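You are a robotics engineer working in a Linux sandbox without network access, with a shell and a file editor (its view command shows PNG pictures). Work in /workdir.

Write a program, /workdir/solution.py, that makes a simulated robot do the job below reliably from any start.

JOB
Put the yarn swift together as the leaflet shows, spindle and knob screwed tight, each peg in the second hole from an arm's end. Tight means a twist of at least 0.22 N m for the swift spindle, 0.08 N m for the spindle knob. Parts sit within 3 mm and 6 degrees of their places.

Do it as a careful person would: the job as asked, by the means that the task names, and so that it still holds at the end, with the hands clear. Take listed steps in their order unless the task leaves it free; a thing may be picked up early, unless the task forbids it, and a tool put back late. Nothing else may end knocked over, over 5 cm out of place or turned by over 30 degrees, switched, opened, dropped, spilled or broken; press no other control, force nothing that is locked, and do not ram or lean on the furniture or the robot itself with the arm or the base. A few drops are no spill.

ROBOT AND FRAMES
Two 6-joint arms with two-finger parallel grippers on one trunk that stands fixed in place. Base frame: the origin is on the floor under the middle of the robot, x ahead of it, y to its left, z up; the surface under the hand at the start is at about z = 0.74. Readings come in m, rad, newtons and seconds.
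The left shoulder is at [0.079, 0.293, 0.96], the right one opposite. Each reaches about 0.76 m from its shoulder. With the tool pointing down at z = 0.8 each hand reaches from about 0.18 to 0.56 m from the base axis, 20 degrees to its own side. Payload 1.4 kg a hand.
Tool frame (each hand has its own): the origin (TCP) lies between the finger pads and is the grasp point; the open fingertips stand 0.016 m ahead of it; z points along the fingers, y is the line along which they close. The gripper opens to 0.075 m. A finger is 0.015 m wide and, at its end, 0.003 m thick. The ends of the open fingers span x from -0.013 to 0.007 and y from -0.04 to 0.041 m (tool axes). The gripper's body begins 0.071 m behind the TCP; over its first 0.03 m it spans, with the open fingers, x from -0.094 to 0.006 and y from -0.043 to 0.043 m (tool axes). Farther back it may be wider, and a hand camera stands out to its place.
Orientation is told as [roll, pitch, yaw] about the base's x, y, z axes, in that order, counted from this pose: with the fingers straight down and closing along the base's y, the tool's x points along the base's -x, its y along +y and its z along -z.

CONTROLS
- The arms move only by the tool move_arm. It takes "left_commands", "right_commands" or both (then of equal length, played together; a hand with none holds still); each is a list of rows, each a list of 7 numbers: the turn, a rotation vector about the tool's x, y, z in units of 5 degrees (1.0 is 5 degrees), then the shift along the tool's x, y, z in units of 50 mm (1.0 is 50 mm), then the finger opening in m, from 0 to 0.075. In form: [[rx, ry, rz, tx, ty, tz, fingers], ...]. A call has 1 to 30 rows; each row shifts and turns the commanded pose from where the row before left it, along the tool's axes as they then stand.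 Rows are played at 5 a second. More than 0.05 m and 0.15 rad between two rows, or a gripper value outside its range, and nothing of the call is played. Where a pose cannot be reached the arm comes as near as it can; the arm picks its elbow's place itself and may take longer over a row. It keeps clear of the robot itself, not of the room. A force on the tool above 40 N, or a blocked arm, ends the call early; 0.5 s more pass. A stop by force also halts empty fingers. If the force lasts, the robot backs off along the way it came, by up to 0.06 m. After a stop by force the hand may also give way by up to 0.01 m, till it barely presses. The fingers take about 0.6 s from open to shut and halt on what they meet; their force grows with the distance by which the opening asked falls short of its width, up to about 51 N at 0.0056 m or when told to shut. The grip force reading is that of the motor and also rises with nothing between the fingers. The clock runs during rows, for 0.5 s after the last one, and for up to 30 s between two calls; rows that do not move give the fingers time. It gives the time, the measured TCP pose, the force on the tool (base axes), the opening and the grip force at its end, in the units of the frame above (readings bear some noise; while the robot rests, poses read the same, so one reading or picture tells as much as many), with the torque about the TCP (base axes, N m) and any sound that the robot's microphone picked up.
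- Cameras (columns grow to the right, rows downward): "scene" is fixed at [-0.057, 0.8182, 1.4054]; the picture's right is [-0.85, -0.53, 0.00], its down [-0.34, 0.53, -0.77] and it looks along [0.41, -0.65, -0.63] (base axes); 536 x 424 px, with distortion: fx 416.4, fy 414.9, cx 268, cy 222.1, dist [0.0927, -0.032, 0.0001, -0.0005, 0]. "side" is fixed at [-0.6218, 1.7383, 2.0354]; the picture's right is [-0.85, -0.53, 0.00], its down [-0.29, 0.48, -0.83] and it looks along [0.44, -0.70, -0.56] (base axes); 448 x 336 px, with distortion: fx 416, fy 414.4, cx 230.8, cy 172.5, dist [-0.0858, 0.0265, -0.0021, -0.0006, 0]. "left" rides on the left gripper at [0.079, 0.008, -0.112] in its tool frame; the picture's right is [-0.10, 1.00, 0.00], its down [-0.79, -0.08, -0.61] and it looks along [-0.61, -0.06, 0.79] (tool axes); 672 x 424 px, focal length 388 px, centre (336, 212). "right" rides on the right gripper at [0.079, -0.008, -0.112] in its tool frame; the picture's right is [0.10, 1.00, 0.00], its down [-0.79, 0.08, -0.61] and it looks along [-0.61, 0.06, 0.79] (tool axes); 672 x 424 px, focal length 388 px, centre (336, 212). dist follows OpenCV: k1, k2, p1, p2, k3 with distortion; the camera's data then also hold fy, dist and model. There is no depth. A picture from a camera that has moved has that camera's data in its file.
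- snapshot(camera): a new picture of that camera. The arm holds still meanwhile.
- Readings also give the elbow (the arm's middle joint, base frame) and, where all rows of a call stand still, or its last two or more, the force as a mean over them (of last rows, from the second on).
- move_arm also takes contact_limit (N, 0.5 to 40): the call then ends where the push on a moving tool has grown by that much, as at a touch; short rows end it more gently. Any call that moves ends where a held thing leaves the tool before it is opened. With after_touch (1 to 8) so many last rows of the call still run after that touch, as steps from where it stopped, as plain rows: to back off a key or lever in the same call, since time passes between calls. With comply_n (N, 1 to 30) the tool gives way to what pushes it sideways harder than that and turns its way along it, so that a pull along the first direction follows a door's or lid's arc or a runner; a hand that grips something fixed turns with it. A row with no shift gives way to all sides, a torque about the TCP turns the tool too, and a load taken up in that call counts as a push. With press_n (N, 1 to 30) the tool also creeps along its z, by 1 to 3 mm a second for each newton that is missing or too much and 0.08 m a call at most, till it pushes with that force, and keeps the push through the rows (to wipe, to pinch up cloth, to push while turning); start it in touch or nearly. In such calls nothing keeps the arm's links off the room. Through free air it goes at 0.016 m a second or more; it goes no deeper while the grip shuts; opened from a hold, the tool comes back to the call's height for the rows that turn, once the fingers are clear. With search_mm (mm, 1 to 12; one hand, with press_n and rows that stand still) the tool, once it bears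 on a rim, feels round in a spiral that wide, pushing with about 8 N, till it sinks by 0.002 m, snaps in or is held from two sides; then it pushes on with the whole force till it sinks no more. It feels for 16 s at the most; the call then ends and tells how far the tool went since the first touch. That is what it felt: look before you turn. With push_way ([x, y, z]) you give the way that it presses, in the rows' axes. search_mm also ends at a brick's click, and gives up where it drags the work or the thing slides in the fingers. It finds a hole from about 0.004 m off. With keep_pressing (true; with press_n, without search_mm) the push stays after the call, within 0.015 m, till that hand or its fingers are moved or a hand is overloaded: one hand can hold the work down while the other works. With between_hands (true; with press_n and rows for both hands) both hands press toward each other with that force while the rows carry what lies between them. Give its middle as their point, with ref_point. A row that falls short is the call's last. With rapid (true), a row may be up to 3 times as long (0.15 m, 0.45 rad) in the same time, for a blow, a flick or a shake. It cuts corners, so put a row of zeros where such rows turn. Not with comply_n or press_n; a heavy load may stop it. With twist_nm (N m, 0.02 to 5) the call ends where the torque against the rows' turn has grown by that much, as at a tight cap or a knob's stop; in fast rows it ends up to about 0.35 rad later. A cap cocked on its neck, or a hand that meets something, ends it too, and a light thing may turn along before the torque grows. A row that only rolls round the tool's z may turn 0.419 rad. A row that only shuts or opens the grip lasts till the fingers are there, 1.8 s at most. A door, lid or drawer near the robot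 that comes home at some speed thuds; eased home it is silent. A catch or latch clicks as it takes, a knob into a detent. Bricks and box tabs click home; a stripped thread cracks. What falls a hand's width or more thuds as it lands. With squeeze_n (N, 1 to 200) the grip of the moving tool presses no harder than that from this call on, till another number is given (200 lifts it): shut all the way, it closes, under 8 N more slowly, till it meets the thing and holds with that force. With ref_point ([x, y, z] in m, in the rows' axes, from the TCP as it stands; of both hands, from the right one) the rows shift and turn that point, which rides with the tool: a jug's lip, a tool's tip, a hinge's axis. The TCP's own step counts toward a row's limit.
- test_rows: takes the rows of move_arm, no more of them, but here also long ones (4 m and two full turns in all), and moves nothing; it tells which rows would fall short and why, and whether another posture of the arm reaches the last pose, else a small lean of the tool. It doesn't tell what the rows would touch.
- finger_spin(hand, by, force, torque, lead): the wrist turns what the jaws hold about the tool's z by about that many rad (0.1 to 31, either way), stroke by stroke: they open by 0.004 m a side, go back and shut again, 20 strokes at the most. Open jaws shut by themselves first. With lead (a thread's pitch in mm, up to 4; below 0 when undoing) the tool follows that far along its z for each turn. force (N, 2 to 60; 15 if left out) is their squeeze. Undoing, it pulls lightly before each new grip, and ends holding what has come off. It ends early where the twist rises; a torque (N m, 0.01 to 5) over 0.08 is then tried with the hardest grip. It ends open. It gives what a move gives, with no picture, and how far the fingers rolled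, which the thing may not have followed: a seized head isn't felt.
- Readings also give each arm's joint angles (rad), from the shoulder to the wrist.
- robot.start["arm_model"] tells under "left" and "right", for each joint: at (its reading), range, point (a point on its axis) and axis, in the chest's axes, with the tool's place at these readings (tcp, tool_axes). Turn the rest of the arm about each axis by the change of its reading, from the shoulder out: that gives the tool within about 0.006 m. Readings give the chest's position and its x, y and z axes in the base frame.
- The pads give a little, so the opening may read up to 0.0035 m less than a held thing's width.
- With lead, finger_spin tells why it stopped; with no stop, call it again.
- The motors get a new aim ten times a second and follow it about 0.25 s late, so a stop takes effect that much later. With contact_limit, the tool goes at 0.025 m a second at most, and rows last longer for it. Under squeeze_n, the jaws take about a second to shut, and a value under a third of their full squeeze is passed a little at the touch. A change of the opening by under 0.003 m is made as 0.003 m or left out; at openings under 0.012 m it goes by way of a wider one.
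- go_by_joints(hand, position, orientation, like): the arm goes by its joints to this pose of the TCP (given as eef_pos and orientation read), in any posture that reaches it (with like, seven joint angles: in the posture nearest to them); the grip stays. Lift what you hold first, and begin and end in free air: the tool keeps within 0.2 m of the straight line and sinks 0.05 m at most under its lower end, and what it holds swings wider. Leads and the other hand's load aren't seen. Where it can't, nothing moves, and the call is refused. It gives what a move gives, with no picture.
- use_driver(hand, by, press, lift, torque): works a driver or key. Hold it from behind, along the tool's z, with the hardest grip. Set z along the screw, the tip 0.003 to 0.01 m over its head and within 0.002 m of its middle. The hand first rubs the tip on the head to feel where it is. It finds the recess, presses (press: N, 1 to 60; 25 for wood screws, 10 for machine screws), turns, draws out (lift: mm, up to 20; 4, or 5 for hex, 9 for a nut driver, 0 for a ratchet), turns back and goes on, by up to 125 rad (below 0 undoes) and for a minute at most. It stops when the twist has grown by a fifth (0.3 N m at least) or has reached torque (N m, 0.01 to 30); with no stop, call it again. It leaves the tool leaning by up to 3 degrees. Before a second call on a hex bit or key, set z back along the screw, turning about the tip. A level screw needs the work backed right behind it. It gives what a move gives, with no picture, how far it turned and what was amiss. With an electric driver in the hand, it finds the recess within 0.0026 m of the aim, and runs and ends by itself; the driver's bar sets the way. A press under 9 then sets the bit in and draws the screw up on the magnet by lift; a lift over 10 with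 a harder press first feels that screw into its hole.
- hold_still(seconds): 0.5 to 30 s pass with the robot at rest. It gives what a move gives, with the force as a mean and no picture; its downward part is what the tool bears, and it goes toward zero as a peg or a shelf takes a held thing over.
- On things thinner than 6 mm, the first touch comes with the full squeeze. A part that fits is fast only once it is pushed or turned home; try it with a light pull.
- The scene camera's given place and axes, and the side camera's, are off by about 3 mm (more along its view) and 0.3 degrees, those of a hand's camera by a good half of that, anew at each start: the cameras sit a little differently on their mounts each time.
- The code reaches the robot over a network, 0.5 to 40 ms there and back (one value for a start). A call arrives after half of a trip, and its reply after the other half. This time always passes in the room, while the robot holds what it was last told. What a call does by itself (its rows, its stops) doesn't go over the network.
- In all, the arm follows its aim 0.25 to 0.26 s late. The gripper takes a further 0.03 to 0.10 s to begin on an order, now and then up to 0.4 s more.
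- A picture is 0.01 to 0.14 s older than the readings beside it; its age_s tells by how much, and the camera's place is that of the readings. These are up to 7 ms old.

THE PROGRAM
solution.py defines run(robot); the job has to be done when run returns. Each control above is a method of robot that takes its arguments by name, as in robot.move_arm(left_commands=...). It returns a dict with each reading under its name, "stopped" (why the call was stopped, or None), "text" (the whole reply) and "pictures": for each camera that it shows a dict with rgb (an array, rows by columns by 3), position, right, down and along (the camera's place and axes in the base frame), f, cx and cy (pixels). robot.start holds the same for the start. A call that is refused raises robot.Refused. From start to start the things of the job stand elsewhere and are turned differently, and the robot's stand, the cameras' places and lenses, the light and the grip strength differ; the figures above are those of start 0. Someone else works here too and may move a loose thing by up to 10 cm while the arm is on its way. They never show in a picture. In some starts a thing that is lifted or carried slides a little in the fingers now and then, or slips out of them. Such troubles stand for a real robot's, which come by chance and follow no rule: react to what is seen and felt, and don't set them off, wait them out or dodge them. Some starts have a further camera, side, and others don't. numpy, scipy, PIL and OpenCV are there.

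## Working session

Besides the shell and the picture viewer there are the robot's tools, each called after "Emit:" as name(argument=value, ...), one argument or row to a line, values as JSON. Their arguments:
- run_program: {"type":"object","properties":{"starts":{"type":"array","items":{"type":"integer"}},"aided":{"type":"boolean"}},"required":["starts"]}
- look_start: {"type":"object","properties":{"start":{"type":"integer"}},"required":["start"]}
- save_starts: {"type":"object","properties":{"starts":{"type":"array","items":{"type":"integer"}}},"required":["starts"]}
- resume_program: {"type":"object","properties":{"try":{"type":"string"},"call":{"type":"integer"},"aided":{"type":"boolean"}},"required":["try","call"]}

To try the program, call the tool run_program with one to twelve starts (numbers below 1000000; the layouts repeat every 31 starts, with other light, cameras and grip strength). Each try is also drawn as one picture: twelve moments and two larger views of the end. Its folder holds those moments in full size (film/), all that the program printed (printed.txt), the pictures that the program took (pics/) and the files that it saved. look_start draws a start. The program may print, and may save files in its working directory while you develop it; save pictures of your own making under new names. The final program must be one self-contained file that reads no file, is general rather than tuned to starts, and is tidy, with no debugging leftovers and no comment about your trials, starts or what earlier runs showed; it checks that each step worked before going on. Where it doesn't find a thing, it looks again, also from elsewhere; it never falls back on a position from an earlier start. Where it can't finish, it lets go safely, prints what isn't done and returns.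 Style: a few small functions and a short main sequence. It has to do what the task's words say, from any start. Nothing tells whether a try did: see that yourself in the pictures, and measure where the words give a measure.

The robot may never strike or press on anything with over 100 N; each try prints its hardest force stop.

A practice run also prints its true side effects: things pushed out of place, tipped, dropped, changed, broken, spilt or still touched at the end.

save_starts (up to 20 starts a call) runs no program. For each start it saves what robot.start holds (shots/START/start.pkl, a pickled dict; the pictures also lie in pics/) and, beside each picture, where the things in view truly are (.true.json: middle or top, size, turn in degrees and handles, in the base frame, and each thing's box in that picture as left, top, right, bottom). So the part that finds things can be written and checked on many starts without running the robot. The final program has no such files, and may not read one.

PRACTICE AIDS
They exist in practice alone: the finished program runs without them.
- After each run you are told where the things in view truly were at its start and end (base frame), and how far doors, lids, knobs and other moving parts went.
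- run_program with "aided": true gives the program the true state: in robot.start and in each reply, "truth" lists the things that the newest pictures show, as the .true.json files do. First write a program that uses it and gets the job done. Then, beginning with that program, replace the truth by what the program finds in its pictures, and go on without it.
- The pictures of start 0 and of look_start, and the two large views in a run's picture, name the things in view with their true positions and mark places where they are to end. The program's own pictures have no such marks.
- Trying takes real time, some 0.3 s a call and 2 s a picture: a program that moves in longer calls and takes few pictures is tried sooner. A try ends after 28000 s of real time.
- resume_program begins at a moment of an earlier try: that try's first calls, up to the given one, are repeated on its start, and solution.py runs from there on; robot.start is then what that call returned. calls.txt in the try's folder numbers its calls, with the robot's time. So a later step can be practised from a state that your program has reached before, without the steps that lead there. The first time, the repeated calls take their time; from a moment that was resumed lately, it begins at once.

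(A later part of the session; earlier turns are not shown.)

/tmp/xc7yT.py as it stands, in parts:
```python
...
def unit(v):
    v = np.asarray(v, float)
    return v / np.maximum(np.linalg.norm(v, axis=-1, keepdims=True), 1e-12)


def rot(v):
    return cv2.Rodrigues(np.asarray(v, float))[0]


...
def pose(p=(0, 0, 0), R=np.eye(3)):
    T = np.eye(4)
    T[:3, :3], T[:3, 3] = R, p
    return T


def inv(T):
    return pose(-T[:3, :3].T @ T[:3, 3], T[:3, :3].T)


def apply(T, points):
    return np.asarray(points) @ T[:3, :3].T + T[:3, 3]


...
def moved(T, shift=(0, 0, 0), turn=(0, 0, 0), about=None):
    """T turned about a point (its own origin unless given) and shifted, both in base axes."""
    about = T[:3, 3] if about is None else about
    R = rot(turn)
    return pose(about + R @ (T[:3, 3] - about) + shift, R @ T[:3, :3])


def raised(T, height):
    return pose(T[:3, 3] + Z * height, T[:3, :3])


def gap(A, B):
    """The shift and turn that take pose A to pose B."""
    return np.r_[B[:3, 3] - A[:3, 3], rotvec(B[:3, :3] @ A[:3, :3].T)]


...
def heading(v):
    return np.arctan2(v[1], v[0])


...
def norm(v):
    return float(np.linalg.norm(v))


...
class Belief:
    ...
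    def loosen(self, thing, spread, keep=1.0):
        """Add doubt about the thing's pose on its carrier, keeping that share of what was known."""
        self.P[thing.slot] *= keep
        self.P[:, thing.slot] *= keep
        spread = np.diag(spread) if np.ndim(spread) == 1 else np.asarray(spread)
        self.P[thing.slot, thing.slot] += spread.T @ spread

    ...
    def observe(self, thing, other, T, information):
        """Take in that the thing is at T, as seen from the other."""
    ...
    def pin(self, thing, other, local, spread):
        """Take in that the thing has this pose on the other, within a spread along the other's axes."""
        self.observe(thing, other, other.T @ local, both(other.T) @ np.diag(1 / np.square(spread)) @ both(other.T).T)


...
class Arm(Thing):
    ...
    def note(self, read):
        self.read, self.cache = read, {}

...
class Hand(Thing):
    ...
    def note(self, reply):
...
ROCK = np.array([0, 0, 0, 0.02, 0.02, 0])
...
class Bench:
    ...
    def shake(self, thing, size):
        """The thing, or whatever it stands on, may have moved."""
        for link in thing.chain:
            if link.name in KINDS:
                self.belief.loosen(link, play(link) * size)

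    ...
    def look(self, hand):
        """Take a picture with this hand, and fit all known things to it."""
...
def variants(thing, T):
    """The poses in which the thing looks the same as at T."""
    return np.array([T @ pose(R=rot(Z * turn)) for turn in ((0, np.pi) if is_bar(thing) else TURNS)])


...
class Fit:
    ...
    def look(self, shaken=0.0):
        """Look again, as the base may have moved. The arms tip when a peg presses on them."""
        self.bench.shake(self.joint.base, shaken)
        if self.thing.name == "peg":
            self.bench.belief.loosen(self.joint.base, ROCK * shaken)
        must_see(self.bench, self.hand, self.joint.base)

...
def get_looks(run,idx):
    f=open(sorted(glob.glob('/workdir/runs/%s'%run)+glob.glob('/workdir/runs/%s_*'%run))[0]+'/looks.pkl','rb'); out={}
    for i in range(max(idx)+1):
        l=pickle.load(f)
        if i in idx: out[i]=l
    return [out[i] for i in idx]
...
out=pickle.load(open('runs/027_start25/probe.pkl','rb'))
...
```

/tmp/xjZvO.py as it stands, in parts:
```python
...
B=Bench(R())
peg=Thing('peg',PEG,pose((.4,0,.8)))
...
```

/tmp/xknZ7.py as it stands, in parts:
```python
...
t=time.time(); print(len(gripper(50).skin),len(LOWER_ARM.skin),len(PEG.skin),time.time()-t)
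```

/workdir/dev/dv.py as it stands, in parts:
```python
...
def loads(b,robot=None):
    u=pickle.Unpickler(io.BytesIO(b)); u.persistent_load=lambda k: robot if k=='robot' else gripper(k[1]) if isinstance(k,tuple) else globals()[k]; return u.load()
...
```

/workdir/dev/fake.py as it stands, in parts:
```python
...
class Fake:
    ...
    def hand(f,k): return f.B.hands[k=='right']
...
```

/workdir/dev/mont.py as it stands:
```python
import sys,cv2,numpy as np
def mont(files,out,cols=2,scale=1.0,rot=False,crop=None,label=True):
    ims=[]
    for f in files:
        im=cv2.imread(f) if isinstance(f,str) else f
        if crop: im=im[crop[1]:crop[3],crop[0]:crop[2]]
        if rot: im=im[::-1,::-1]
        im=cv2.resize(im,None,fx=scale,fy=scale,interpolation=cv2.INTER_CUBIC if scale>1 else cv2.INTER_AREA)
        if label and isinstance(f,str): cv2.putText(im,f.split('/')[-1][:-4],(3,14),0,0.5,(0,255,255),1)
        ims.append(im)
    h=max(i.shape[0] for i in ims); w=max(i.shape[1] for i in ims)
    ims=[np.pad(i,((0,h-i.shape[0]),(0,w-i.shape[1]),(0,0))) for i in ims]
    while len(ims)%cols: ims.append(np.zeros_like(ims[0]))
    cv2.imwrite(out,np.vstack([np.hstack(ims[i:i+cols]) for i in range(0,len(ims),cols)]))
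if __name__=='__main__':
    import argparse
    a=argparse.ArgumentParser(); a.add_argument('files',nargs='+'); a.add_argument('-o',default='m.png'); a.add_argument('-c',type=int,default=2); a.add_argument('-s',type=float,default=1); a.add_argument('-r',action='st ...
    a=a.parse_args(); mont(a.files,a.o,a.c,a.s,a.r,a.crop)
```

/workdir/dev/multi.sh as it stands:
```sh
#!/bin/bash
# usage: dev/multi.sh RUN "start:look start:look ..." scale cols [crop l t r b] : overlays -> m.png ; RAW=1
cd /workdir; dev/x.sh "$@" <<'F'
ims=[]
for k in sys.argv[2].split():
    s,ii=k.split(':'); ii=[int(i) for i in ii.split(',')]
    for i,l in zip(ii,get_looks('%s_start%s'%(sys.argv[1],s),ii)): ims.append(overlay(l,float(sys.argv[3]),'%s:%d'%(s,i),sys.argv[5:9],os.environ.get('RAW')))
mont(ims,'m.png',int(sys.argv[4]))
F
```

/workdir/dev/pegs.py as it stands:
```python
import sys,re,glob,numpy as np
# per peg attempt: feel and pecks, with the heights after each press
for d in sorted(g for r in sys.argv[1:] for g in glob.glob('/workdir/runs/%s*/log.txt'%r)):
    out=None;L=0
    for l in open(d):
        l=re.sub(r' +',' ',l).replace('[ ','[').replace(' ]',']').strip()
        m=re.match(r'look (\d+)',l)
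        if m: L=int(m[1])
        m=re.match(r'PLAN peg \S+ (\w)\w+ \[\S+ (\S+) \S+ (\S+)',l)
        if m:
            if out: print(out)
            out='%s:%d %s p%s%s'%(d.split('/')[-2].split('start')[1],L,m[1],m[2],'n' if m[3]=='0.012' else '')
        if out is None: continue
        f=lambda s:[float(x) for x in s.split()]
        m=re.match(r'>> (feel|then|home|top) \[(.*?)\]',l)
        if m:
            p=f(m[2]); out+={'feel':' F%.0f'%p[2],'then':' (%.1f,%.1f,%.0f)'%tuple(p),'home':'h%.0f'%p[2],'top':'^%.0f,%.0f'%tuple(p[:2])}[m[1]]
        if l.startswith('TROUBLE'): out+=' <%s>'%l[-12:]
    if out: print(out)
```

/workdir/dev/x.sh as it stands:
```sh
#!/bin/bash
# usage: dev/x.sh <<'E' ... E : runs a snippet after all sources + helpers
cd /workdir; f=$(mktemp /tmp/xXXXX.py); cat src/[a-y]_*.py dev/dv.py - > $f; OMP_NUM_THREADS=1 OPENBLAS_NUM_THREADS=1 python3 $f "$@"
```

```bash
cd /workdir; python3 dev/pegs.py 026 2>&1 | cut -c1-420 | grep -v "^ *$" | head -70
```

```text
1:119 r p0.15 (-0.9,-0.4,-12)h-12
1:127 r p0.3 (-0.4,-0.0,-7)h-11
1:135 r p0.75 (-0.5,-2.3,2)^1,-0 (0.6,0.3,-14)h-14
1:145 r p0.9 (-2.2,-0.4,-10)h-13
112:116 r p0.3 (-2.1,1.0,5)^-4,2 (-0.8,1.0,5)^0,1 (0.0,0.2,6)^2,-0 (-0.6,0.3,6)^-3,-0 (0.2,-0.2,9)^0,0 (0.7,0.1,10)^-3,-1 (1.3,-1.7,1)^-4,-2 (4.2,0.7,5)^-2,-2 (1.6,-4.6,6)^-4,-4 (2.1,-3.2,6)^-2,-2 (3.1,-1.1,4)^-0,-0 (1.0,-0.4,6)^-4,-1 (2.0,0.2,7)^-5,-2 (-1.4,-0.3,7)^-5,-1 (0.9,1.5,8)^-5,-0 (0.2,0.1,8)^-7,-2 (-0.3,1.4,8)^-4,2 (0.5,-0.2,8)^-4,-2 (-0.9,-1.5,8)^-8,-2 (-0.6,2.1,8)^-0,1 <es not go in> (1.5,-1.6,2)^3,-1 (0.
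112:176 r p0.6 (0.2,-0.8,1)^0,-1 (0.5,-0.2,-9)h-12
112:189 r p0.6 (-1.4,2.7,0)^-2,3 (1.1,-0.1,-15)h-12
112:199 r p0.6 (-0.1,-0.3,-6)h-13
13:116 r p0.6 (-0.6,-0.4,-6)h-14
13:124 l p0.6 (-0.4,0.2,-0)^-3,-2 (-1.2,-0.4,-12)h-13
13:134 l p0.75 (0.6,0.3,-0)^-1,1 (0.6,-1.6,0)^-1,1 (-0.5,0.5,-11)h-13
13:146 l p0.9 (-0.1,0.2,0)^0,2 (-0.2,1.0,-1)^2,4 (-1.3,1.2,0)^-2,1 (-0.1,-1.3,0)^0,-1 (0.8,-0.1,0)^2,0 (0.1,1.2,0)^0,2 (-0.3,0.8,0)^0,1 (-0.1,0.5,0)^1,-0 (0.3,0.7,0)^0,1 (-0.6,-0.6,0)^-0,-0 (-0.5,0.8,0)^-0,1 (-0.9,-0.1,0)^-0,2 (-0.3,-0.8,-11)h-13
20:128 r p0.3 (-0.9,0.6,0)^-3,1 (0.3,1.1,0)^-0,1 (0.0,-0.6,-12)h-14
20:140 r p0.3 (-0.9,0.4,-13)h-13
20:148 l p0.6 (1.1,0.3,-8)h-12
20:156 l p0.75 (1.1,-0.7,1)^2,1 (1.0,-1.0,1)^2,-0 (0.3,-1.6,1)^1,-2 (-0.6,-0.9,-10)h-13
21:100 r p0.15 <where it was>
21:103 r p0.3 (-1.9,0.6,-1)^-4,1 (-0.1,-0.2,-12)h-12
21:113 r p0.3 (-1.6,-0.2,-11)h-12
21:121 r p0.75 (1.8,0.4,2)^1,3 (0.5,2.8,1)^-0,5 (1.7,2.7,1)^2,4 (-0.9,0.0,0)^2,0 (-1.7,1.8,-12)h-12
21:137 r p0.9 (-0.5,-0.4,-12)h-12
22:115 l p0.3 (2.0,1.6,-0)^4,2 (1.9,1.4,3)^4,1 (0.9,-0.1,-6)h-12
22:127 l p0.6 (-5.2,0.4,1)^-5,0 (-1.9,0.5,1)^0,1 (-0.7,1.7,0)^2,1 (-0.0,1.6,0)^4,2 (0.5,-0.1,-8)h-13
22:143 l p0.6 (-0.5,-0.0,-13)h-13
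22:151 l p0.6 (-1.5,1.3,-8)h-12
23:108 l p0.6 (1.2,0.1,-6)h-9h-9h-14
23:118 l p0.6 (0.1,-0.4,-1)^-0,-1 (2.1,-2.1,-1)^1,-3 (1.9,-2.5,-0)^1,-3 (1.5,-2.0,-0)^0,-2 (-1.2,-1.4,2)^4,-3 (-0.0,1.0,-8)h-12
23:136 r p0.6 (0.0,-0.3,-9)h-13
23:144 l p0.6 (-1.9,1.9,2)^2,-2 (1.5,-0.4,-13)h-13
26:114 l p0.15 (-0.9,-0.2,-10)h-13
26:122 l p0.3 (-2.3,-0.7,-8)h-10h-11h-11h-11h-11h-11h-11
26:136 l p0.15 (0.7,1.7,1)^-3,3 (-0.2,0.2,-10)h-13
26:146 l p0.3 (2.6,0.1,1)^0,3 (0.3,1.6,0)^0,2 (-0.3,1.4,0)^-1,3 (-0.6,1.0,-12)h-14
29:131 r p0.15 (-1.5,2.0,0)^-2,2 (0.1,0.9,-0)^0,2 (0.6,1.4,0)^1,1 (0.0,-0.1,-8)h-12
29:145 r p0.15 (-0.3,-0.1,-11)h-13
29:153 r p0.75 (-0.6,-1.6,2)^-1,-1 (-0.7,-0.7,-13)h-13
29:163 r p0.75 (-2.0,-2.2,2)^-3,-3 (-0.1,0.1,-6)h-10h-11h-13
30:113 r p0.3 (-0.6,-0.5,-11)h-14
30:121 l p0.6 (-1.4,0.7,-0)^-1,-1 (1.0,-0.5,-14)h-13
30:131 r p0.6 (0.5,1.4,-7)h2^4,2 (-5.5,0.8,2)^3,2 (1.2,-0.4,-10)h-13
30:144 l p0.75 (-0.5,0.8,-0)^-2,-2 (-0.6,0.6,-0)^-1,0 (1.7,0.2,-11)h-12
8:123 r p0.3 (0.2,-0.3,-3)h-14
8:131 r p0.3 (2.1,0.8,0)^3,-0 (-0.5,2.6,-0)^-1,2 (-1.3,2.3,0)^-3,2 (0.2,-0.3,-11)h-14
8:145 r p0.75 (2.2,-0.1,0)^1,2 (-1.9,0.8,-13)h-13
8:155 r p0.9 (0.5,-2.7,2)^1,-3 (-2.8,-3.3,1)^-3,-4 (-0.7,-2.5,1)^-2,-3 (-0.5,-0.2,-10)h-13
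```

```bash
cd /workdir; dev/multi.sh 026 "112:118,119,120,121,122,123,130,131,158" 0.6 3; awk '/ look 116 /,/ look 126 /' runs/026_start112/log.txt | cut -c1-190
```

```text
 look 116 left Larm(-1,-1,-0|1.2) Ufoot Lfoot Uarm spindle. knob ring.
>> knob tight off [-0.3  0.1  0.7] tilt [-0. -0.]  true [0.385, 0.213, 0.835] y180 est-true [-5.   1.5 -0.6]
== checkpoint step9 call 402 t 575
>> peg 1.3 0
PLAN peg 1.4 right [0.26 0.3  0.   0.02 0.  ]
   #403 581.1s l 17r  [0.1767, 0.5577, 0.949] F [0.6, 0.9, 0.7] M [0.01, 0.0, 0.02] g 0.0496 0 
   #404 585.5s r 17r  [0.562, -0.1946, 0.9038] F [-2.8, 0.0, 0.1] M [0.03, 0.0, -0.02] g 0.0359 0 
 look 117 right block(0,-1,-0|0.1) peg peg peg peg
   #406 586.8s r 2r  [0.5681, -0.1923, 0.8829] F [-2.9, 0.4, -0.2] M [-0.02, 0.02, -0.03] g 0.0359 0 
   #407 587.9s r 3r  [0.5705, -0.1915, 0.8579] F [2.5, -0.1, 0.3] M [0.01, 0.03, -0.01] g 0.0359 0 
 look 118 right block(-0,1,0|0.1) peg peg peg peg
   #409 589.0s r 1r  [0.5683, -0.1917, 0.8496] F [1.1, 0.4, -0.2] M [-0.01, 0.0, 0.02] g 0.0359 0 
   #410 589.8s r 1r  [0.5691, -0.1908, 0.8494] F [1.8, 0.3, -0.7] M [-0.01, 0.0, 0.0] g 0.0359 0 
   #411 591.0s r 1r  [0.5696, -0.1915, 0.8491] F [1.1, 0.4, 0.9] M [-0.02, 0.04, -0.04] g 0.0144 52 
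   #412 592.3s r 4r  [0.5687, -0.1926, 0.8794] F [-2.9, 0.0, -1.5] M [0.01, -0.03, 0.0] g 0.0144 52 
 look 119 right block peg peg peg peg
>> fit peg right 0.29 [0.93 0.72 1.16 0.93 1.57 0.09]
   #414 596.4s r 14r  [0.3411, 0.0886, 0.9307] F [1.4, 3.2, 0.9] M [0.01, 0.02, 0.0] g 0.0144 52 
 look 120 right Larm(0,-1,-1|0.5) Ufoot Uarm(3,3,-1|3.2) Lfoot(-1,0,-0|0.1) peg spindle. ring. block knob
   #416 597.9s r 2r  [0.3453, 0.0874, 0.9158] F [0.8, 1.7, 0.6] M [-0.03, -0.01, 0.02] g 0.0144 52 
 look 121 right Larm(-4,0,-2|1.1) Ufoot(-0,-1,-1|0.3) Lfoot Uarm(1,-0,-0|0.9) peg spindle. ring. knob block
   #418 601.0s r 9r  [0.3389, 0.0873, 0.9062] F [0.7, 1.1, 2.9] M [-0.01, 0.07, 0.03] g 0.0144 52 
>> peck peg [0. 0.] [-1.2 -0.3 -4.1] [ 0.2  0.2 -0.1]
 look 122 right Larm(-1,-0,-1|1.1) Ufoot(0,-1,-0|0.4) Lfoot! Uarm(2,0,0|5.8) peg spindle. ring. block knob Lfoot!
>>   then [-2.1  1.   4.9]
   #420 602.9s r 2r  [0.3372, 0.0865, 0.9273] F [0.2, 0.3, -0.8] M [0.03, -0.02, 0.01] g 0.0144 52 
 look 123 right Larm(-1,1,1|0.2) Ufoot Lfoot Uarm(1,0,0|2.0) peg spindle. ring. block knob
>>   top [-3.8  1.5 16.7]
   #422 605.8s r 9r  [0.3373, 0.0885, 0.906] F [-0.7, -2.1, 2.0] M [0.04, -0.02, -0.02] g 0.0144 52 
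>> peck peg [0. 0.] [-0.6  0.3 -4.6] [-0.2  0.3 -0.2]
 look 124 right Larm(-1,-1,-1|1.0) Ufoot(0,-1,-0|0.3) Lfoot Uarm(2,0,0|5.8) peg spindle. ring. block knob
>>   then [-0.8  1.   5.1]
   #424 607.5s r 2r  [0.3376, 0.089, 0.927] F [1.2, 0.5, 0.1] M [0.02, 0.0, -0.01] g 0.0144 52 
 look 125 right Larm(-1,1,1|0.1) Ufoot Lfoot! Uarm(1,-0,0|1.7) peg spindle. ring. block(-1,-0,-1|0.1) knob Lfoot!
>>   top [ 0.2  1.1 16.4]
   #426 610.4s r 9r  [0.3362, 0.0903, 0.9061] F [0.6, 1.8, 2.3] M [-0.05, -0.02, -0.03] g 0.0144 52 
>> peck peg [0.2 0. ] [ 1.1 -0.  -4.3] [ 0.   0.1 -0.1]
 look 126 right Larm(-1,-0,-1|0.9) Ufoot Lfoot Uarm(1,0,1|5.7) peg spindle ring. block knob
```

View /workdir/m.png

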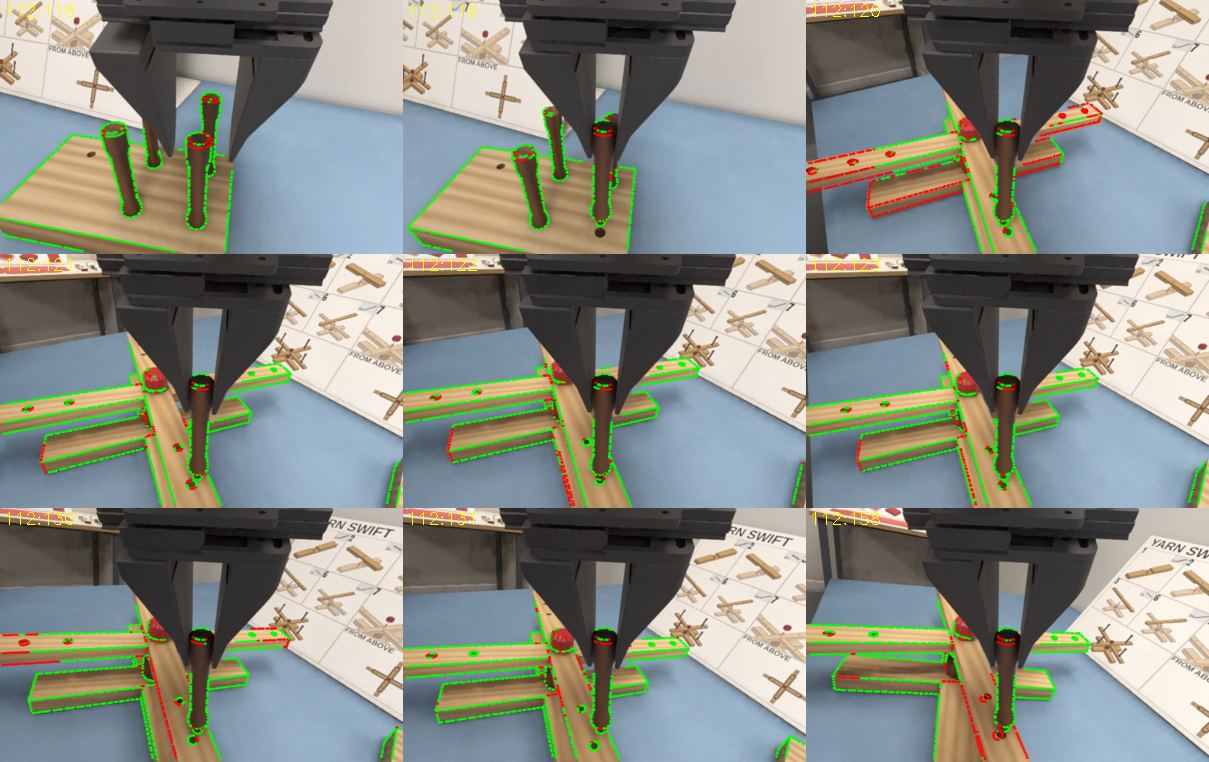

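```bash
cd /workdir; dev/multi.sh 026 "112:120,121,122,123" 2 2 190 180 490 424; dev/x.sh <<'E'
for i,l in zip(range(115,130),get_looks('026_start112',list(range(115,130)))):
    d={}
    for n,T in l['things']: d.setdefault(n,T)
    print(i,*[(n,(inv(d['spindle'])[:3,:3]@(d[n][:3,3]-d['spindle'][:3,3])*1000).round(1).tolist(),np.degrees(d[n][2,:2]).round(1).tolist(),round(np.degrees(heading(d[n][:3,0])),1)) for n in ('lower arm','upper arm')], [ (t['name'][:9],t.get('turned_deg',t.get('turn'))) for t in l['truth'] if 'arm' in t['name']])
print(l['truth'][0])
E
```

```text
115 ('lower arm', [0.0, 0.0, 24.4], [0.3, -1.3], np.float64(164.7)) ('upper arm', [0.2, -0.2, 24.4], [-0.0, -0.6], np.float64(-105.5)) [('swift arm', None), ('swift arm', None)]
116 ('lower arm', [0.0, 0.0, 24.4], [0.3, -1.4], np.float64(163.5)) ('upper arm', [0.2, -0.2, 24.4], [-0.1, -0.6], np.float64(-106.6)) [('swift arm', None), ('swift arm', None)]
117 ('lower arm', [0.0, 0.0, 24.4], [0.3, -1.4], np.float64(163.5)) ('upper arm', [0.2, -0.2, 24.4], [-0.1, -0.6], np.float64(-106.6)) [('swift arm', None), ('swift arm', None)]
118 ('lower arm', [0.0, 0.0, 24.4], [0.3, -1.4], np.float64(163.6)) ('upper arm', [0.2, -0.2, 24.4], [-0.1, -0.6], np.float64(-106.6)) [('swift arm', None), ('swift arm', None)]
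119 ('lower arm', [0.0, 0.0, 24.4], [0.3, -1.4], np.float64(163.5)) ('upper arm', [0.2, -0.2, 24.4], [-0.1, -0.6], np.float64(-106.6)) [('swift arm', None), ('swift arm', None)]
120 ('lower arm', [-0.1, -0.1, 24.6], [-0.8, -2.4], np.float64(164.0)) ('upper arm', [-0.4, -0.5, 24.4], [-2.5, 2.1], np.float64(-106.1)) [('swift arm', None), ('swift arm', None)]
121 ('lower arm', [-0.1, -0.0, 24.3], [-0.1, -2.1], np.float64(163.7)) ('upper arm', [-0.8, -0.6, 24.3], [-1.8, 2.4], np.float64(-106.2)) [('swift arm', None), ('swift arm', None)]
122 ('lower arm', [-0.1, -0.1, 24.3], [-0.2, -2.7], np.float64(163.5)) ('upper arm', [-1.2, -0.9, 24.7], [-5.5, 7.4], np.float64(-106.1)) [('swift arm', None), ('swift arm', None)]
123 ('lower arm', [-0.0, -0.1, 24.3], [-0.1, -2.1], np.float64(163.7)) ('upper arm', [-1.2, -0.8, 24.4], [-1.8, 4.6], np.float64(-105.9)) [('swift arm', None), ('swift arm', None)]
124 ('lower arm', [0.0, -0.2, 24.3], [-0.2, -2.7], np.float64(163.4)) ('upper arm', [-1.5, -1.0, 24.9], [-5.7, 9.2], np.float64(-106.0)) [('swift arm', None), ('swift arm', None)]
125 ('lower arm', [0.1, -0.1, 24.3], [-0.2, -2.1], np.float64(163.7)) ('upper arm', [-1.5, -0.9, 24.6], [-1.8, 6.5], np.float64(-105.6)) [('swift arm', None), ('swift arm', None)]
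126 ('lower arm', [0.2, -0.2, 24.4], [-0.3, -2.8], np.float64(163.4)) ('upper arm', [-2.0, -1.2, 25.4], [-6.1, 10.7], np.float64(-105.7)) [('swift arm', None), ('swift arm', None)]
127 ('lower arm', [0.2, -0.2, 24.3], [-0.4, -2.2], np.float64(163.7)) ('upper arm', [-1.6, -1.0, 24.5], [-1.9, 8.0], np.float64(-105.4)) [('swift arm', None), ('swift arm', None)]
128 ('lower arm', [0.3, -0.2, 24.3], [-0.4, -2.8], np.float64(163.4)) ('upper arm', [-2.0, -1.3, 25.3], [-6.1, 12.1], np.float64(-105.5)) [('swift arm', None), ('swift arm', None)]
129 ('lower arm', [0.4, -0.3, 24.3], [-0.6, -2.3], np.float64(163.8)) ('upper arm', [-1.4, -1.8, 24.7], [-2.6, 10.0], np.float64(-105.0)) [('swift arm', None), ('swift arm', None)]
{'name': 'lower swift foot', 'centre': [0.385, 0.213, 0.752], 'size': [0.28, 0.044, 0.024], 'yaw': -105.0, 'tilt': 0, 'foot_top_z': [0.74, 0.764]}
```

View /workdir/m.png

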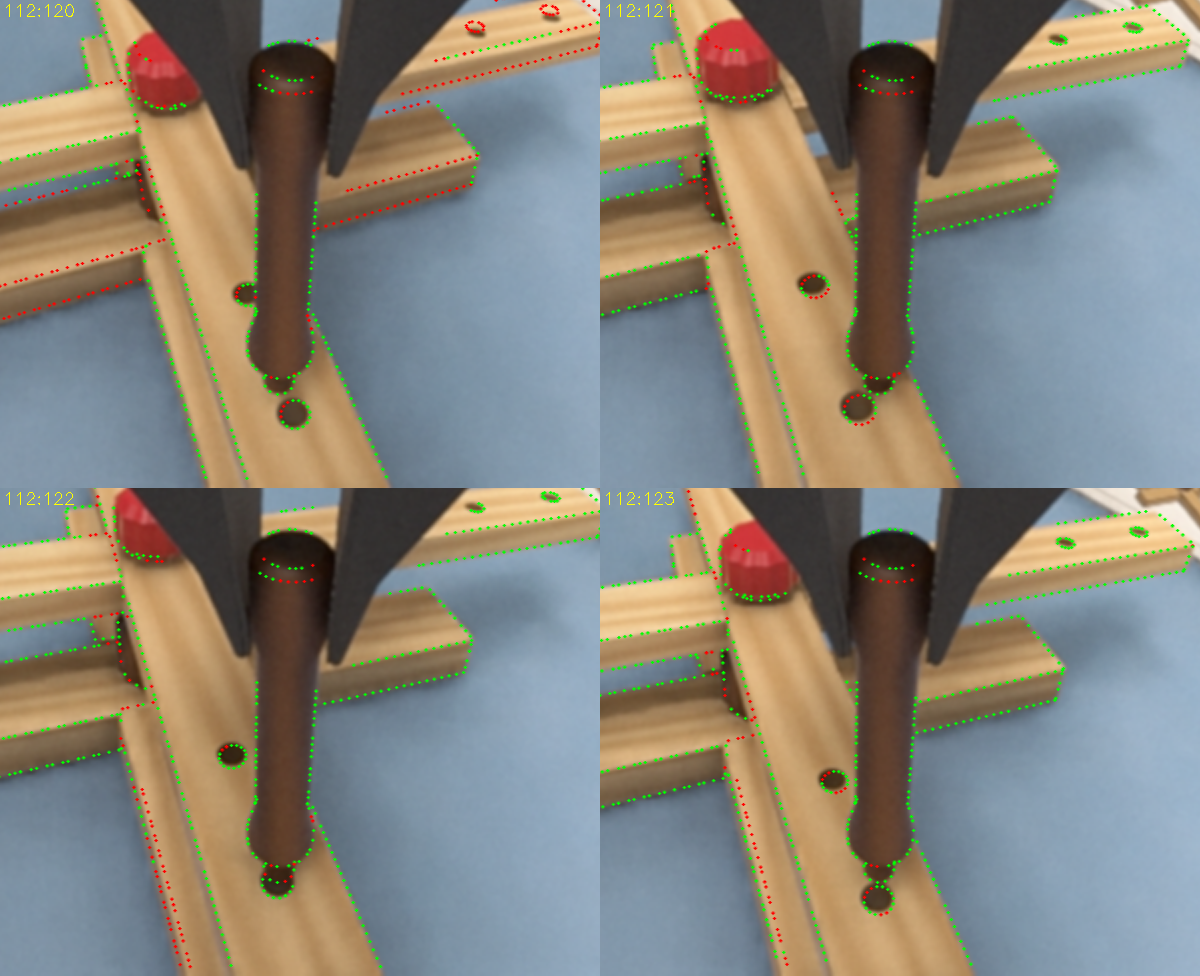

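```bash
cd /workdir; cat src/c_belief.py; grep -n "def get_looks" -A12 dev/dv.py; grep -n "def dumps\|def loads" -A10 dev/dv.py; cat dev/tr.sh
```

```text
# ---------------------------------------------------------------- where things are believed to be

class Thing:
    """Something with a pose. It stands in the room, or it rides on a carrier: a hand or another part."""

    def __init__(self, name, shape=None, local=np.eye(4), carrier=None):
        self.name, self.shape, self.local, self.carrier = name, shape, local, carrier
        self.slot = None

    @property
    def T(self):
        return self.carrier.T @ self.local if self.carrier else self.local

    @property
    def p(self):
        return self.T[:3, 3]

    @property
    def chain(self):
        """The thing, its carrier, and so on."""
        return [self] + (self.carrier.chain if self.carrier else [])

    def nudge(self, step):
        self.local = moved(self.local, step[:3], step[3:])

    def own_slope(self):
        return both(self.carrier.T if self.carrier else np.eye(3))


ROOM = Thing("room")


def both(T):
    """T's axes, for a shift and a turn together."""
    return np.kron(np.eye(2), T[:3, :3])


def lever(arm):
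    """Carries a small shift and turn over to a point at that arm."""
    return np.block([[np.eye(3), np.cross(arm, np.eye(3))], [np.zeros((3, 3)), np.eye(3)]])


class Belief:
    """One Kalman filter for the errors of the arms, the cameras and the parts."""

    def __init__(self):
        self.P, self.members = np.zeros((0, 0)), []

    def enter(self, thing, spread):
        thing.slot = slice(len(self.P), len(self.P) + len(spread))
        self.P = block_diag(self.P, np.diag(np.square(spread)))
        self.members.append(thing)
        return thing

    def slope(self, thing, other=None):
        """How the thing's pose, as seen from the other, follows the estimated numbers."""
        H = lever(thing.p - thing.carrier.p) @ self.slope(thing.carrier) if thing.carrier else np.zeros((6, len(self.P)))
        if thing.slot:
            H[:, thing.slot] += thing.own_slope()
        return H - lever(thing.p - other.p) @ self.slope(other) if other else H

    def doubt(self, thing, other):
        G = self.slope(thing, other)
        return G @ self.P @ G.T

    def loosen(self, thing, spread, keep=1.0):
        """Add doubt about the thing's pose on its carrier, keeping that share of what was known."""
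        self.P[thing.slot] *= keep
        self.P[:, thing.slot] *= keep
        spread = np.diag(spread) if np.ndim(spread) == 1 else np.asarray(spread)
        self.P[thing.slot, thing.slot] += spread.T @ spread

    def put(self, thing, local, spread, carrier=None):
        thing.local, thing.carrier = local, carrier
        self.loosen(thing, spread, keep=0.0)

    def hand_over(self, thing, carrier):
        """From now on the thing rides on this carrier, or on none."""
        base, F = carrier or ROOM, np.eye(len(self.P))
        F[thing.slot] = both(base.T).T @ self.slope(thing, base)
        self.P = F @ self.P @ F.T
        thing.local, thing.carrier = inv(base.T) @ thing.T, carrier

    def surprise(self, thing, other, T, information):
        """How unlikely it is that the thing is found at T: the square of that many standard deviations."""
        step = gap(thing.T, T)
        return step @ np.linalg.solve(np.eye(6) + information @ self.doubt(thing, other), information @ step)

    def observe(self, thing, other, T, information):
        """Take in that the thing is at T, as seen from the other."""
        S = self.doubt(thing, other)
        step = S @ np.linalg.solve(np.eye(6) + information @ S, information @ gap(thing.T, T))
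        wanted = inv(other.T) @ moved(thing.T, step[:3], step[3:])
        for _ in range(3):
            G = self.slope(thing, other)
            S = G @ self.P @ G.T + 1e-10 * np.eye(6)
            step = self.P @ G.T @ np.linalg.solve(S, gap(thing.T, other.T @ wanted))
            for member in self.members:
                member.nudge(step[member.slot])
        self.P -= self.P @ G.T @ np.linalg.solve(np.eye(6) + information @ S, information) @ G @ self.P
        self.P = (self.P + self.P.T) / 2

    def pin(self, thing, other, local, spread):
        """Take in that the thing has this pose on the other, within a spread along the other's axes."""
        self.observe(thing, other, other.T @ local, both(other.T) @ np.diag(1 / np.square(spread)) @ both(other.T).T)

54:def get_looks(run,idx):
55-    f=open(sorted(glob.glob('/workdir/runs/%s'%run)+glob.glob('/workdir/runs/%s_*'%run))[0]+'/looks.pkl','rb'); out={}
56-    for i in range(max(idx)+1):
57-        l=pickle.load(f)
58-        if i in idx: out[i]=l
59-    return [out[i] for i in idx]
60-def overlay(l,sc,label='',crop=None,raw=False):
61-    v,th=scene_of(l)
62-    if raw: v.rgb=cv2.imdecode(l['pic']['png'],1); th=[]
63-    im=draw(v,th,sc,float(os.environ.get('GAMMA',0.85)))[::-1,::-1]
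64-    if crop: a,b,c,d=[int(int(x)*sc) for x in crop]; im=im[b:d,a:c]
65-    im=np.ascontiguousarray(im); cv2.putText(im,label,(3,16),0,0.55,(0,255,255),1); return im
66-class _R:
42:def dumps(o):
43-    f=io.BytesIO(); _P(f).dump(o); return f.getvalue()
44:def loads(b,robot=None):
45-    u=pickle.Unpickler(io.BytesIO(b)); u.persistent_load=lambda k: robot if k=='robot' else gripper(k[1]) if isinstance(k,tuple) else globals()[k]; return u.load()
46-def load_looks(run):
47-    L=[];f=open(sorted(glob.glob('/workdir/runs/%s*'%run))[0]+'/looks.pkl','rb')
48-    while True:
49-        try: L.append(pickle.load(f))
50-        except EOFError: return L
51-def scene_of(l):
52-    v=View(dict(l['pic'],rgb=cv2.imdecode(l['pic']['png'],1)),Thing('c',local=l['cam']))
53-    return v,[Thing(n,shape_of(n),T) for n,T in l['things'] if shape_of(n)]+[Thing('h',gripper(round(o*500)*2),T) for T,o in l['hands']]
54-def get_looks(run,idx):
#!/bin/bash
# usage: dev/tr.sh RUN_startN from to name base : estimated and true place of a thing on another
cd /workdir; dev/x.sh "$@" <<'F'
a,b=int(sys.argv[2]),int(sys.argv[3]); name,base=sys.argv[4:6]
f=open('/workdir/runs/%s/looks.pkl'%sys.argv[1],'rb')
for i in range(b+1):
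    try: l=pickle.load(f)
    except EOFError: break
    if i<a: continue
    def pick(n):
        est=[T for m,T in l['things'] if m==n]; h=l['hands'][l['side']=='right'][0]
        if not est: return None,None
        T=min(est,key=lambda T:norm(T[:3,3]-h[:3,3]))
        c=[t for t in l['truth'] or [] if 'centre' in t and (NAMES.get(t['name']) or ('upper arm' if t.get('tilt',0)>90 else 'lower arm' if 'arm' in t['name'] else ''))==n]
        return T,min(c,key=lambda t:norm(t['centre']-T[:3,3])) if c else None
    (T,t),(U,u)=pick(name),pick(base)
    if T is None or U is None: continue
    s='%d est %s tilt %.1f'%(i,((T-U)[:3,3]*1000).round(1),np.degrees(np.arccos(min(1,abs(T[2,2])))))
    if t and u: s+=' true %s tilt %s basetilt %s/%.1f dyaw %.1f/%.1f'%(((np.array(t['centre'])-u['centre'])*1000).round(1),t.get('tilt'),u.get('tilt'),np.degrees(np.arccos(min(1,abs(U[2,2])))),wrap(t['yaw']-u['yaw'],90),wrap(np.degrees(heading(T[:3,0])-heading(U[:3,0])),90))
    print(s)
F
```

```bash
cd /workdir; sed -n 66,80p dev/dv.py; cat > exp/replay_pegs.py <<'E'
# chained replay of the peg fits with other loosening rules
import re
run=sys.argv[1]; variants_=sys.argv[2].split(','); only=sys.argv[3:] 
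P=lambda *a:None
class R:
    def snapshot(s,camera): return {'pictures':{camera:s.pic}}
for start in only:
    L=open('/workdir/runs/%s_start%s/log.txt'%(run,start)).read().split('\n'); fits=[]; cur=None
    for l in L:
        if l.startswith('>> fit'): cur=[] if l.startswith('>> fit peg') else None; fits+=[cur] if cur is not None else []
        elif cur is not None:
            if l.startswith(' look'): cur.append([int(l.split()[1]),'hover'])
            elif l.startswith('>>   then'): cur[-1][1]='then'
            elif l.startswith('>>   top'): cur[-1][1]='top'
            elif l.startswith('>> home'): cur[-1][1]='home'; cur=None
            elif l.startswith('TROUB'): cur=None
    for f in fits:
        f=[x for x in f if x[1]!='home'][:14]
        if len(f)<3: continue
        looks=get_looks('%s_start%s'%(run,start),[i for i,_ in f])
        for var in variants_:
            rob=R(); B=loads(looks[0]['state'],rob); hand=B.hands[looks[0]['side']=='right']; peg=hand.held
            lower,upper=B.parts['lower arm'],B.parts['upper arm']
            base,x=min(((a,x) for a in (lower,upper) for x in (-.14,.14)),key=lambda c:norm(apply(c[0].T,X*c[1])[:2]-apply(peg.T,-.049*Z)[:2]))
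            if var!='0': B.belief.P[base.slot,base.slot]-=np.diag(ROCK**2)
            ahead=unit(np.cross(hand.T[:3,1],Z)); axes=np.column_stack([ahead,np.cross(Z,ahead),Z]); out=[]
            for k,((i,kind),l) in enumerate(zip(f,looks)):
                if k: hand.note(loads(l['state'],rob).hands[l['side']=='right'].reply)
                sh={'then':2,'top':1,'hover':int(k==0)}[kind]
                if kind=='then': saved=[a.local for a in (lower,upper)]
                if kind=='top':
                    for a,loc in zip((lower,upper),saved): a.local=moved(loc,turn=Z*gap(loc,a.local)[5])
                if k: B.shake(base,sh)
                nominal=min(variants(upper,pose(R=rot(Z*np.pi/2))),key=lambda T:norm(gap(T,upper.local)))
                if var=='0':
                    if k: B.belief.loosen(base,ROCK*sh)
                elif var=='1':
                    B.belief.loosen(lower,ROCK*sh); B.belief.pin(upper,lower,nominal,[.0005,.0005,.001,.01,.01,.01])
                elif var=='2':
                    B.belief.loosen(base,ROCK*sh); B.belief.pin(upper,lower,nominal,[.0005,.0005,.001,1,.005,.01])
                elif var=='3':
                    B.belief.loosen(lower,ROCK*sh*[0,0,0,base is upper,base is lower,0]); B.belief.pin(upper,lower,nominal,[.0005,.0005,.001,.01,.01,.01])
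                rob.pic=dict(l['pic'],rgb=cv2.imdecode(l['pic']['png'],1)); seen=B.look(hand)
                tip=apply(peg.T,-.049*Z); pl=(tip-apply(base.T,np.array([x,0,.008])))@axes*1000
                tr=[t.get('tilt') for t in l['truth'] if 'arm' in t['name']]
                if kind=='then':
                    out.append('(%.1f,%.1f,%.1f|%.0f,%.0f;%s)'%(*pl,*np.degrees(base.T[2,:2]),','.join('%d'%min(t,180-t) for t in tr))+'!'*(seen.get(base) is False))
                    if -1.5<pl[2]<4 or k<len(f)-1 and abs(pl[2])<4:
                        e=pl[2]/1000; B.belief.loosen(peg,[np.r_[unit(peg.local[:3,3]-hand.camera.local[:3,3])*min(abs(e),.006),0,0,0]])
                        B.belief.observe(peg,base,raised(peg.T,-e),np.diag([0,0,.0003**-2,0,0,0]))
                elif kind=='top': out.append('^%.1f,%.1f'%(pl[0],pl[1]))
            print(start,f[0][0],base.name[0],'V'+var,' '.join(out),flush=True)
E
time dev/x.sh 026 0,1,2,3 112 < exp/replay_pegs.py | cut -c1-330
```

```text
class _R:
    _is_robot=True
def replay(l,verbose=True):
    """re-run Bench.look on a recorded state"""
    B=loads(l['state'],_R()); h=B.hands[l['side']=='right']
    h.picture=lambda: View(dict(l['pic'],rgb=cv2.imdecode(l['pic']['png'],1)),h.camera)
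    return B,h
112 120 u V0 (-0.1,-0.0,5.1|-5,7;1,4) ^-2.9,0.7 (1.4,-0.4,5.4|-6,9;1,4) ^1.3,-0.2 (2.5,-1.6,6.2|-6,11;1,4) ^3.3,-1.7 (2.1,-1.7,6.0|-6,12;1,4) ^-1.0,-1.9 (3.1,-2.2,9.2|-7,12;1,4) ^2.0,-2.1 (3.6,-2.2,10.7|-6,14;1,4) ^-0.6,-3.2
112 120 u V1 (1.7,-2.9,-1.1|-3,0;1,4)! ^-2.3,-0.5 (3.5,-2.9,-1.9|-2,0;1,4)! ^1.8,-1.1 (4.1,-3.1,-1.4|-2,0;1,4)! ^3.9,-2.5 (5.2,-1.9,0.6|-3,0;1,4)! ^1.2,-2.6 (7.2,-3.7,-1.0|-2,1;1,4)! ^4.3,-2.9 (8.1,-3.9,-1.1|-2,0;1,4)! ^3.8,-3.7
112 120 u V2 (0.6,-1.8,-0.1|-3,0;1,4)! ^-2.2,-0.7 (3.5,-1.1,0.6|-4,0;1,4) ^3.4,-1.2 (5.5,-2.2,0.5|-4,0;1,4) ^6.0,-2.7 (5.2,-3.2,-7.4|-1,0;1,4)! ^3.4,-3.0 (8.9,-3.7,-7.3|-0,0;1,4)! ^6.5,-3.3 (9.9,-4.0,-7.6|-0,0;1,4)! ^6.2,-4.3
112 120 u V3 (0.6,-2.0,-0.3|-3,0;1,4)! ^-2.7,-0.6 (3.2,-3.1,-1.3|-3,0;1,4)! ^1.9,-1.1 (4.0,-3.3,-0.9|-3,0;1,4)! ^4.0,-2.4 (3.8,-3.3,-1.6|-2,0;1,4)! ^1.1,-2.6 (7.1,-3.7,-1.2|-2,0;1,4)! ^4.0,-2.9 (9.5,-2.8,0.7|-3,0;1,4)! ^3.8,-3.8
112 162 u V0 (2.1,-0.7,1.7|-4,1;1,4) ^3.0,-0.9 (1.0,-1.9,0.4|-4,1;0,4) ^1.5,-1.9 (1.6,-1.8,0.3|-4,1;1,4) ^2.8,-1.3 (1.0,-2.3,0.1|-4,1;1,4) ^2.7,-1.3 (1.7,-1.7,0.0|-4,1;1,4) ^0.7,-2.7 (0.4,-0.4,-8.8|-1,1;0,1)
112 162 u V1 (2.1,-1.0,1.4|-4,1;1,4) ^3.0,-0.9 (1.4,-2.0,-0.3|-4,1;0,4) ^1.7,-1.7 (1.7,-1.9,-0.0|-4,1;1,4) ^2.8,-1.2 (1.0,-2.4,0.0|-4,1;1,4) ^2.6,-1.3 (1.7,-1.8,-0.1|-4,1;1,4) ^0.6,-2.5 (0.3,-0.3,-8.6|-1,1;0,1)
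112 162 u V2 (2.1,-0.9,1.5|-4,1;1,4) ^3.1,-1.1 (1.4,-1.9,-0.3|-4,1;0,4) ^1.9,-1.8 (1.8,-1.7,-0.1|-4,1;1,4) ^3.1,-1.3 (1.1,-2.2,-0.0|-4,1;1,4) ^2.8,-1.4 (1.8,-1.7,-0.2|-4,1;1,4) ^0.9,-2.6 (0.4,-0.4,-8.9|-1,1;0,1)
112 162 u V3 (2.1,-1.0,1.4|-4,1;1,4) ^2.9,-1.0 (1.3,-2.1,-0.3|-4,1;0,4) ^1.6,-1.7 (1.7,-1.9,0.0|-4,1;1,4) ^2.8,-1.2 (0.9,-2.5,0.0|-4,1;1,4) ^2.5,-1.3 (1.6,-1.9,-0.1|-4,1;1,4) ^0.6,-2.6 (0.3,-0.3,-8.6|-1,1;0,1)
112 180 l V0 (1.0,-1.4,1.4|-4,-2;4,4) ^0.8,-0.8 (1.0,-0.2,-8.7|-1,-1;0,0)!
112 180 l V1 (1.3,-1.3,1.1|-4,-1;4,4) ^0.8,-0.7 (1.0,-0.0,-9.0|-1,-1;0,0)
112 180 l V2 (1.0,-1.5,1.4|-4,-2;4,4) ^1.3,-0.9 (1.9,0.4,-7.4|-2,-1;0,0)!
112 180 l V3 (1.4,-1.4,1.0|-4,-1;4,4) ^0.8,-0.8 (1.1,-0.1,-9.1|-1,-1;0,0)
112 193 l V0 (-1.2,1.7,0.4|4,-0;4,4) ^-1.8,2.8 (1.6,0.2,-15.1|-0,-0;1,1)!
112 193 l V1 (-1.2,1.7,0.5|4,-0;4,4) ^-2.1,2.8 (1.6,0.0,-14.6|-0,-0;1,1)!
112 193 l V2 (-0.9,1.8,0.1|4,-0;4,4) ^-1.9,3.0 (1.4,0.1,-15.0|-0,-0;1,1)!
112 193 l V3 (-1.1,2.3,1.9|5,-0;4,4) ^-2.0,2.9 (1.4,0.2,-14.8|-0,0;1,1)!
112 203 u V0 (0.3,-0.2,-6.4|2,-1;0,2)
112 203 u V1 (0.5,-0.2,-6.5|2,-1;0,2)
112 203 u V2 (0.6,-0.2,-6.6|2,-0;0,2)
112 203 u V3 (0.5,-0.2,-6.5|2,-1;0,2)
real	3m5.756s
user	3m6.819s
sys	0m9.389s
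```

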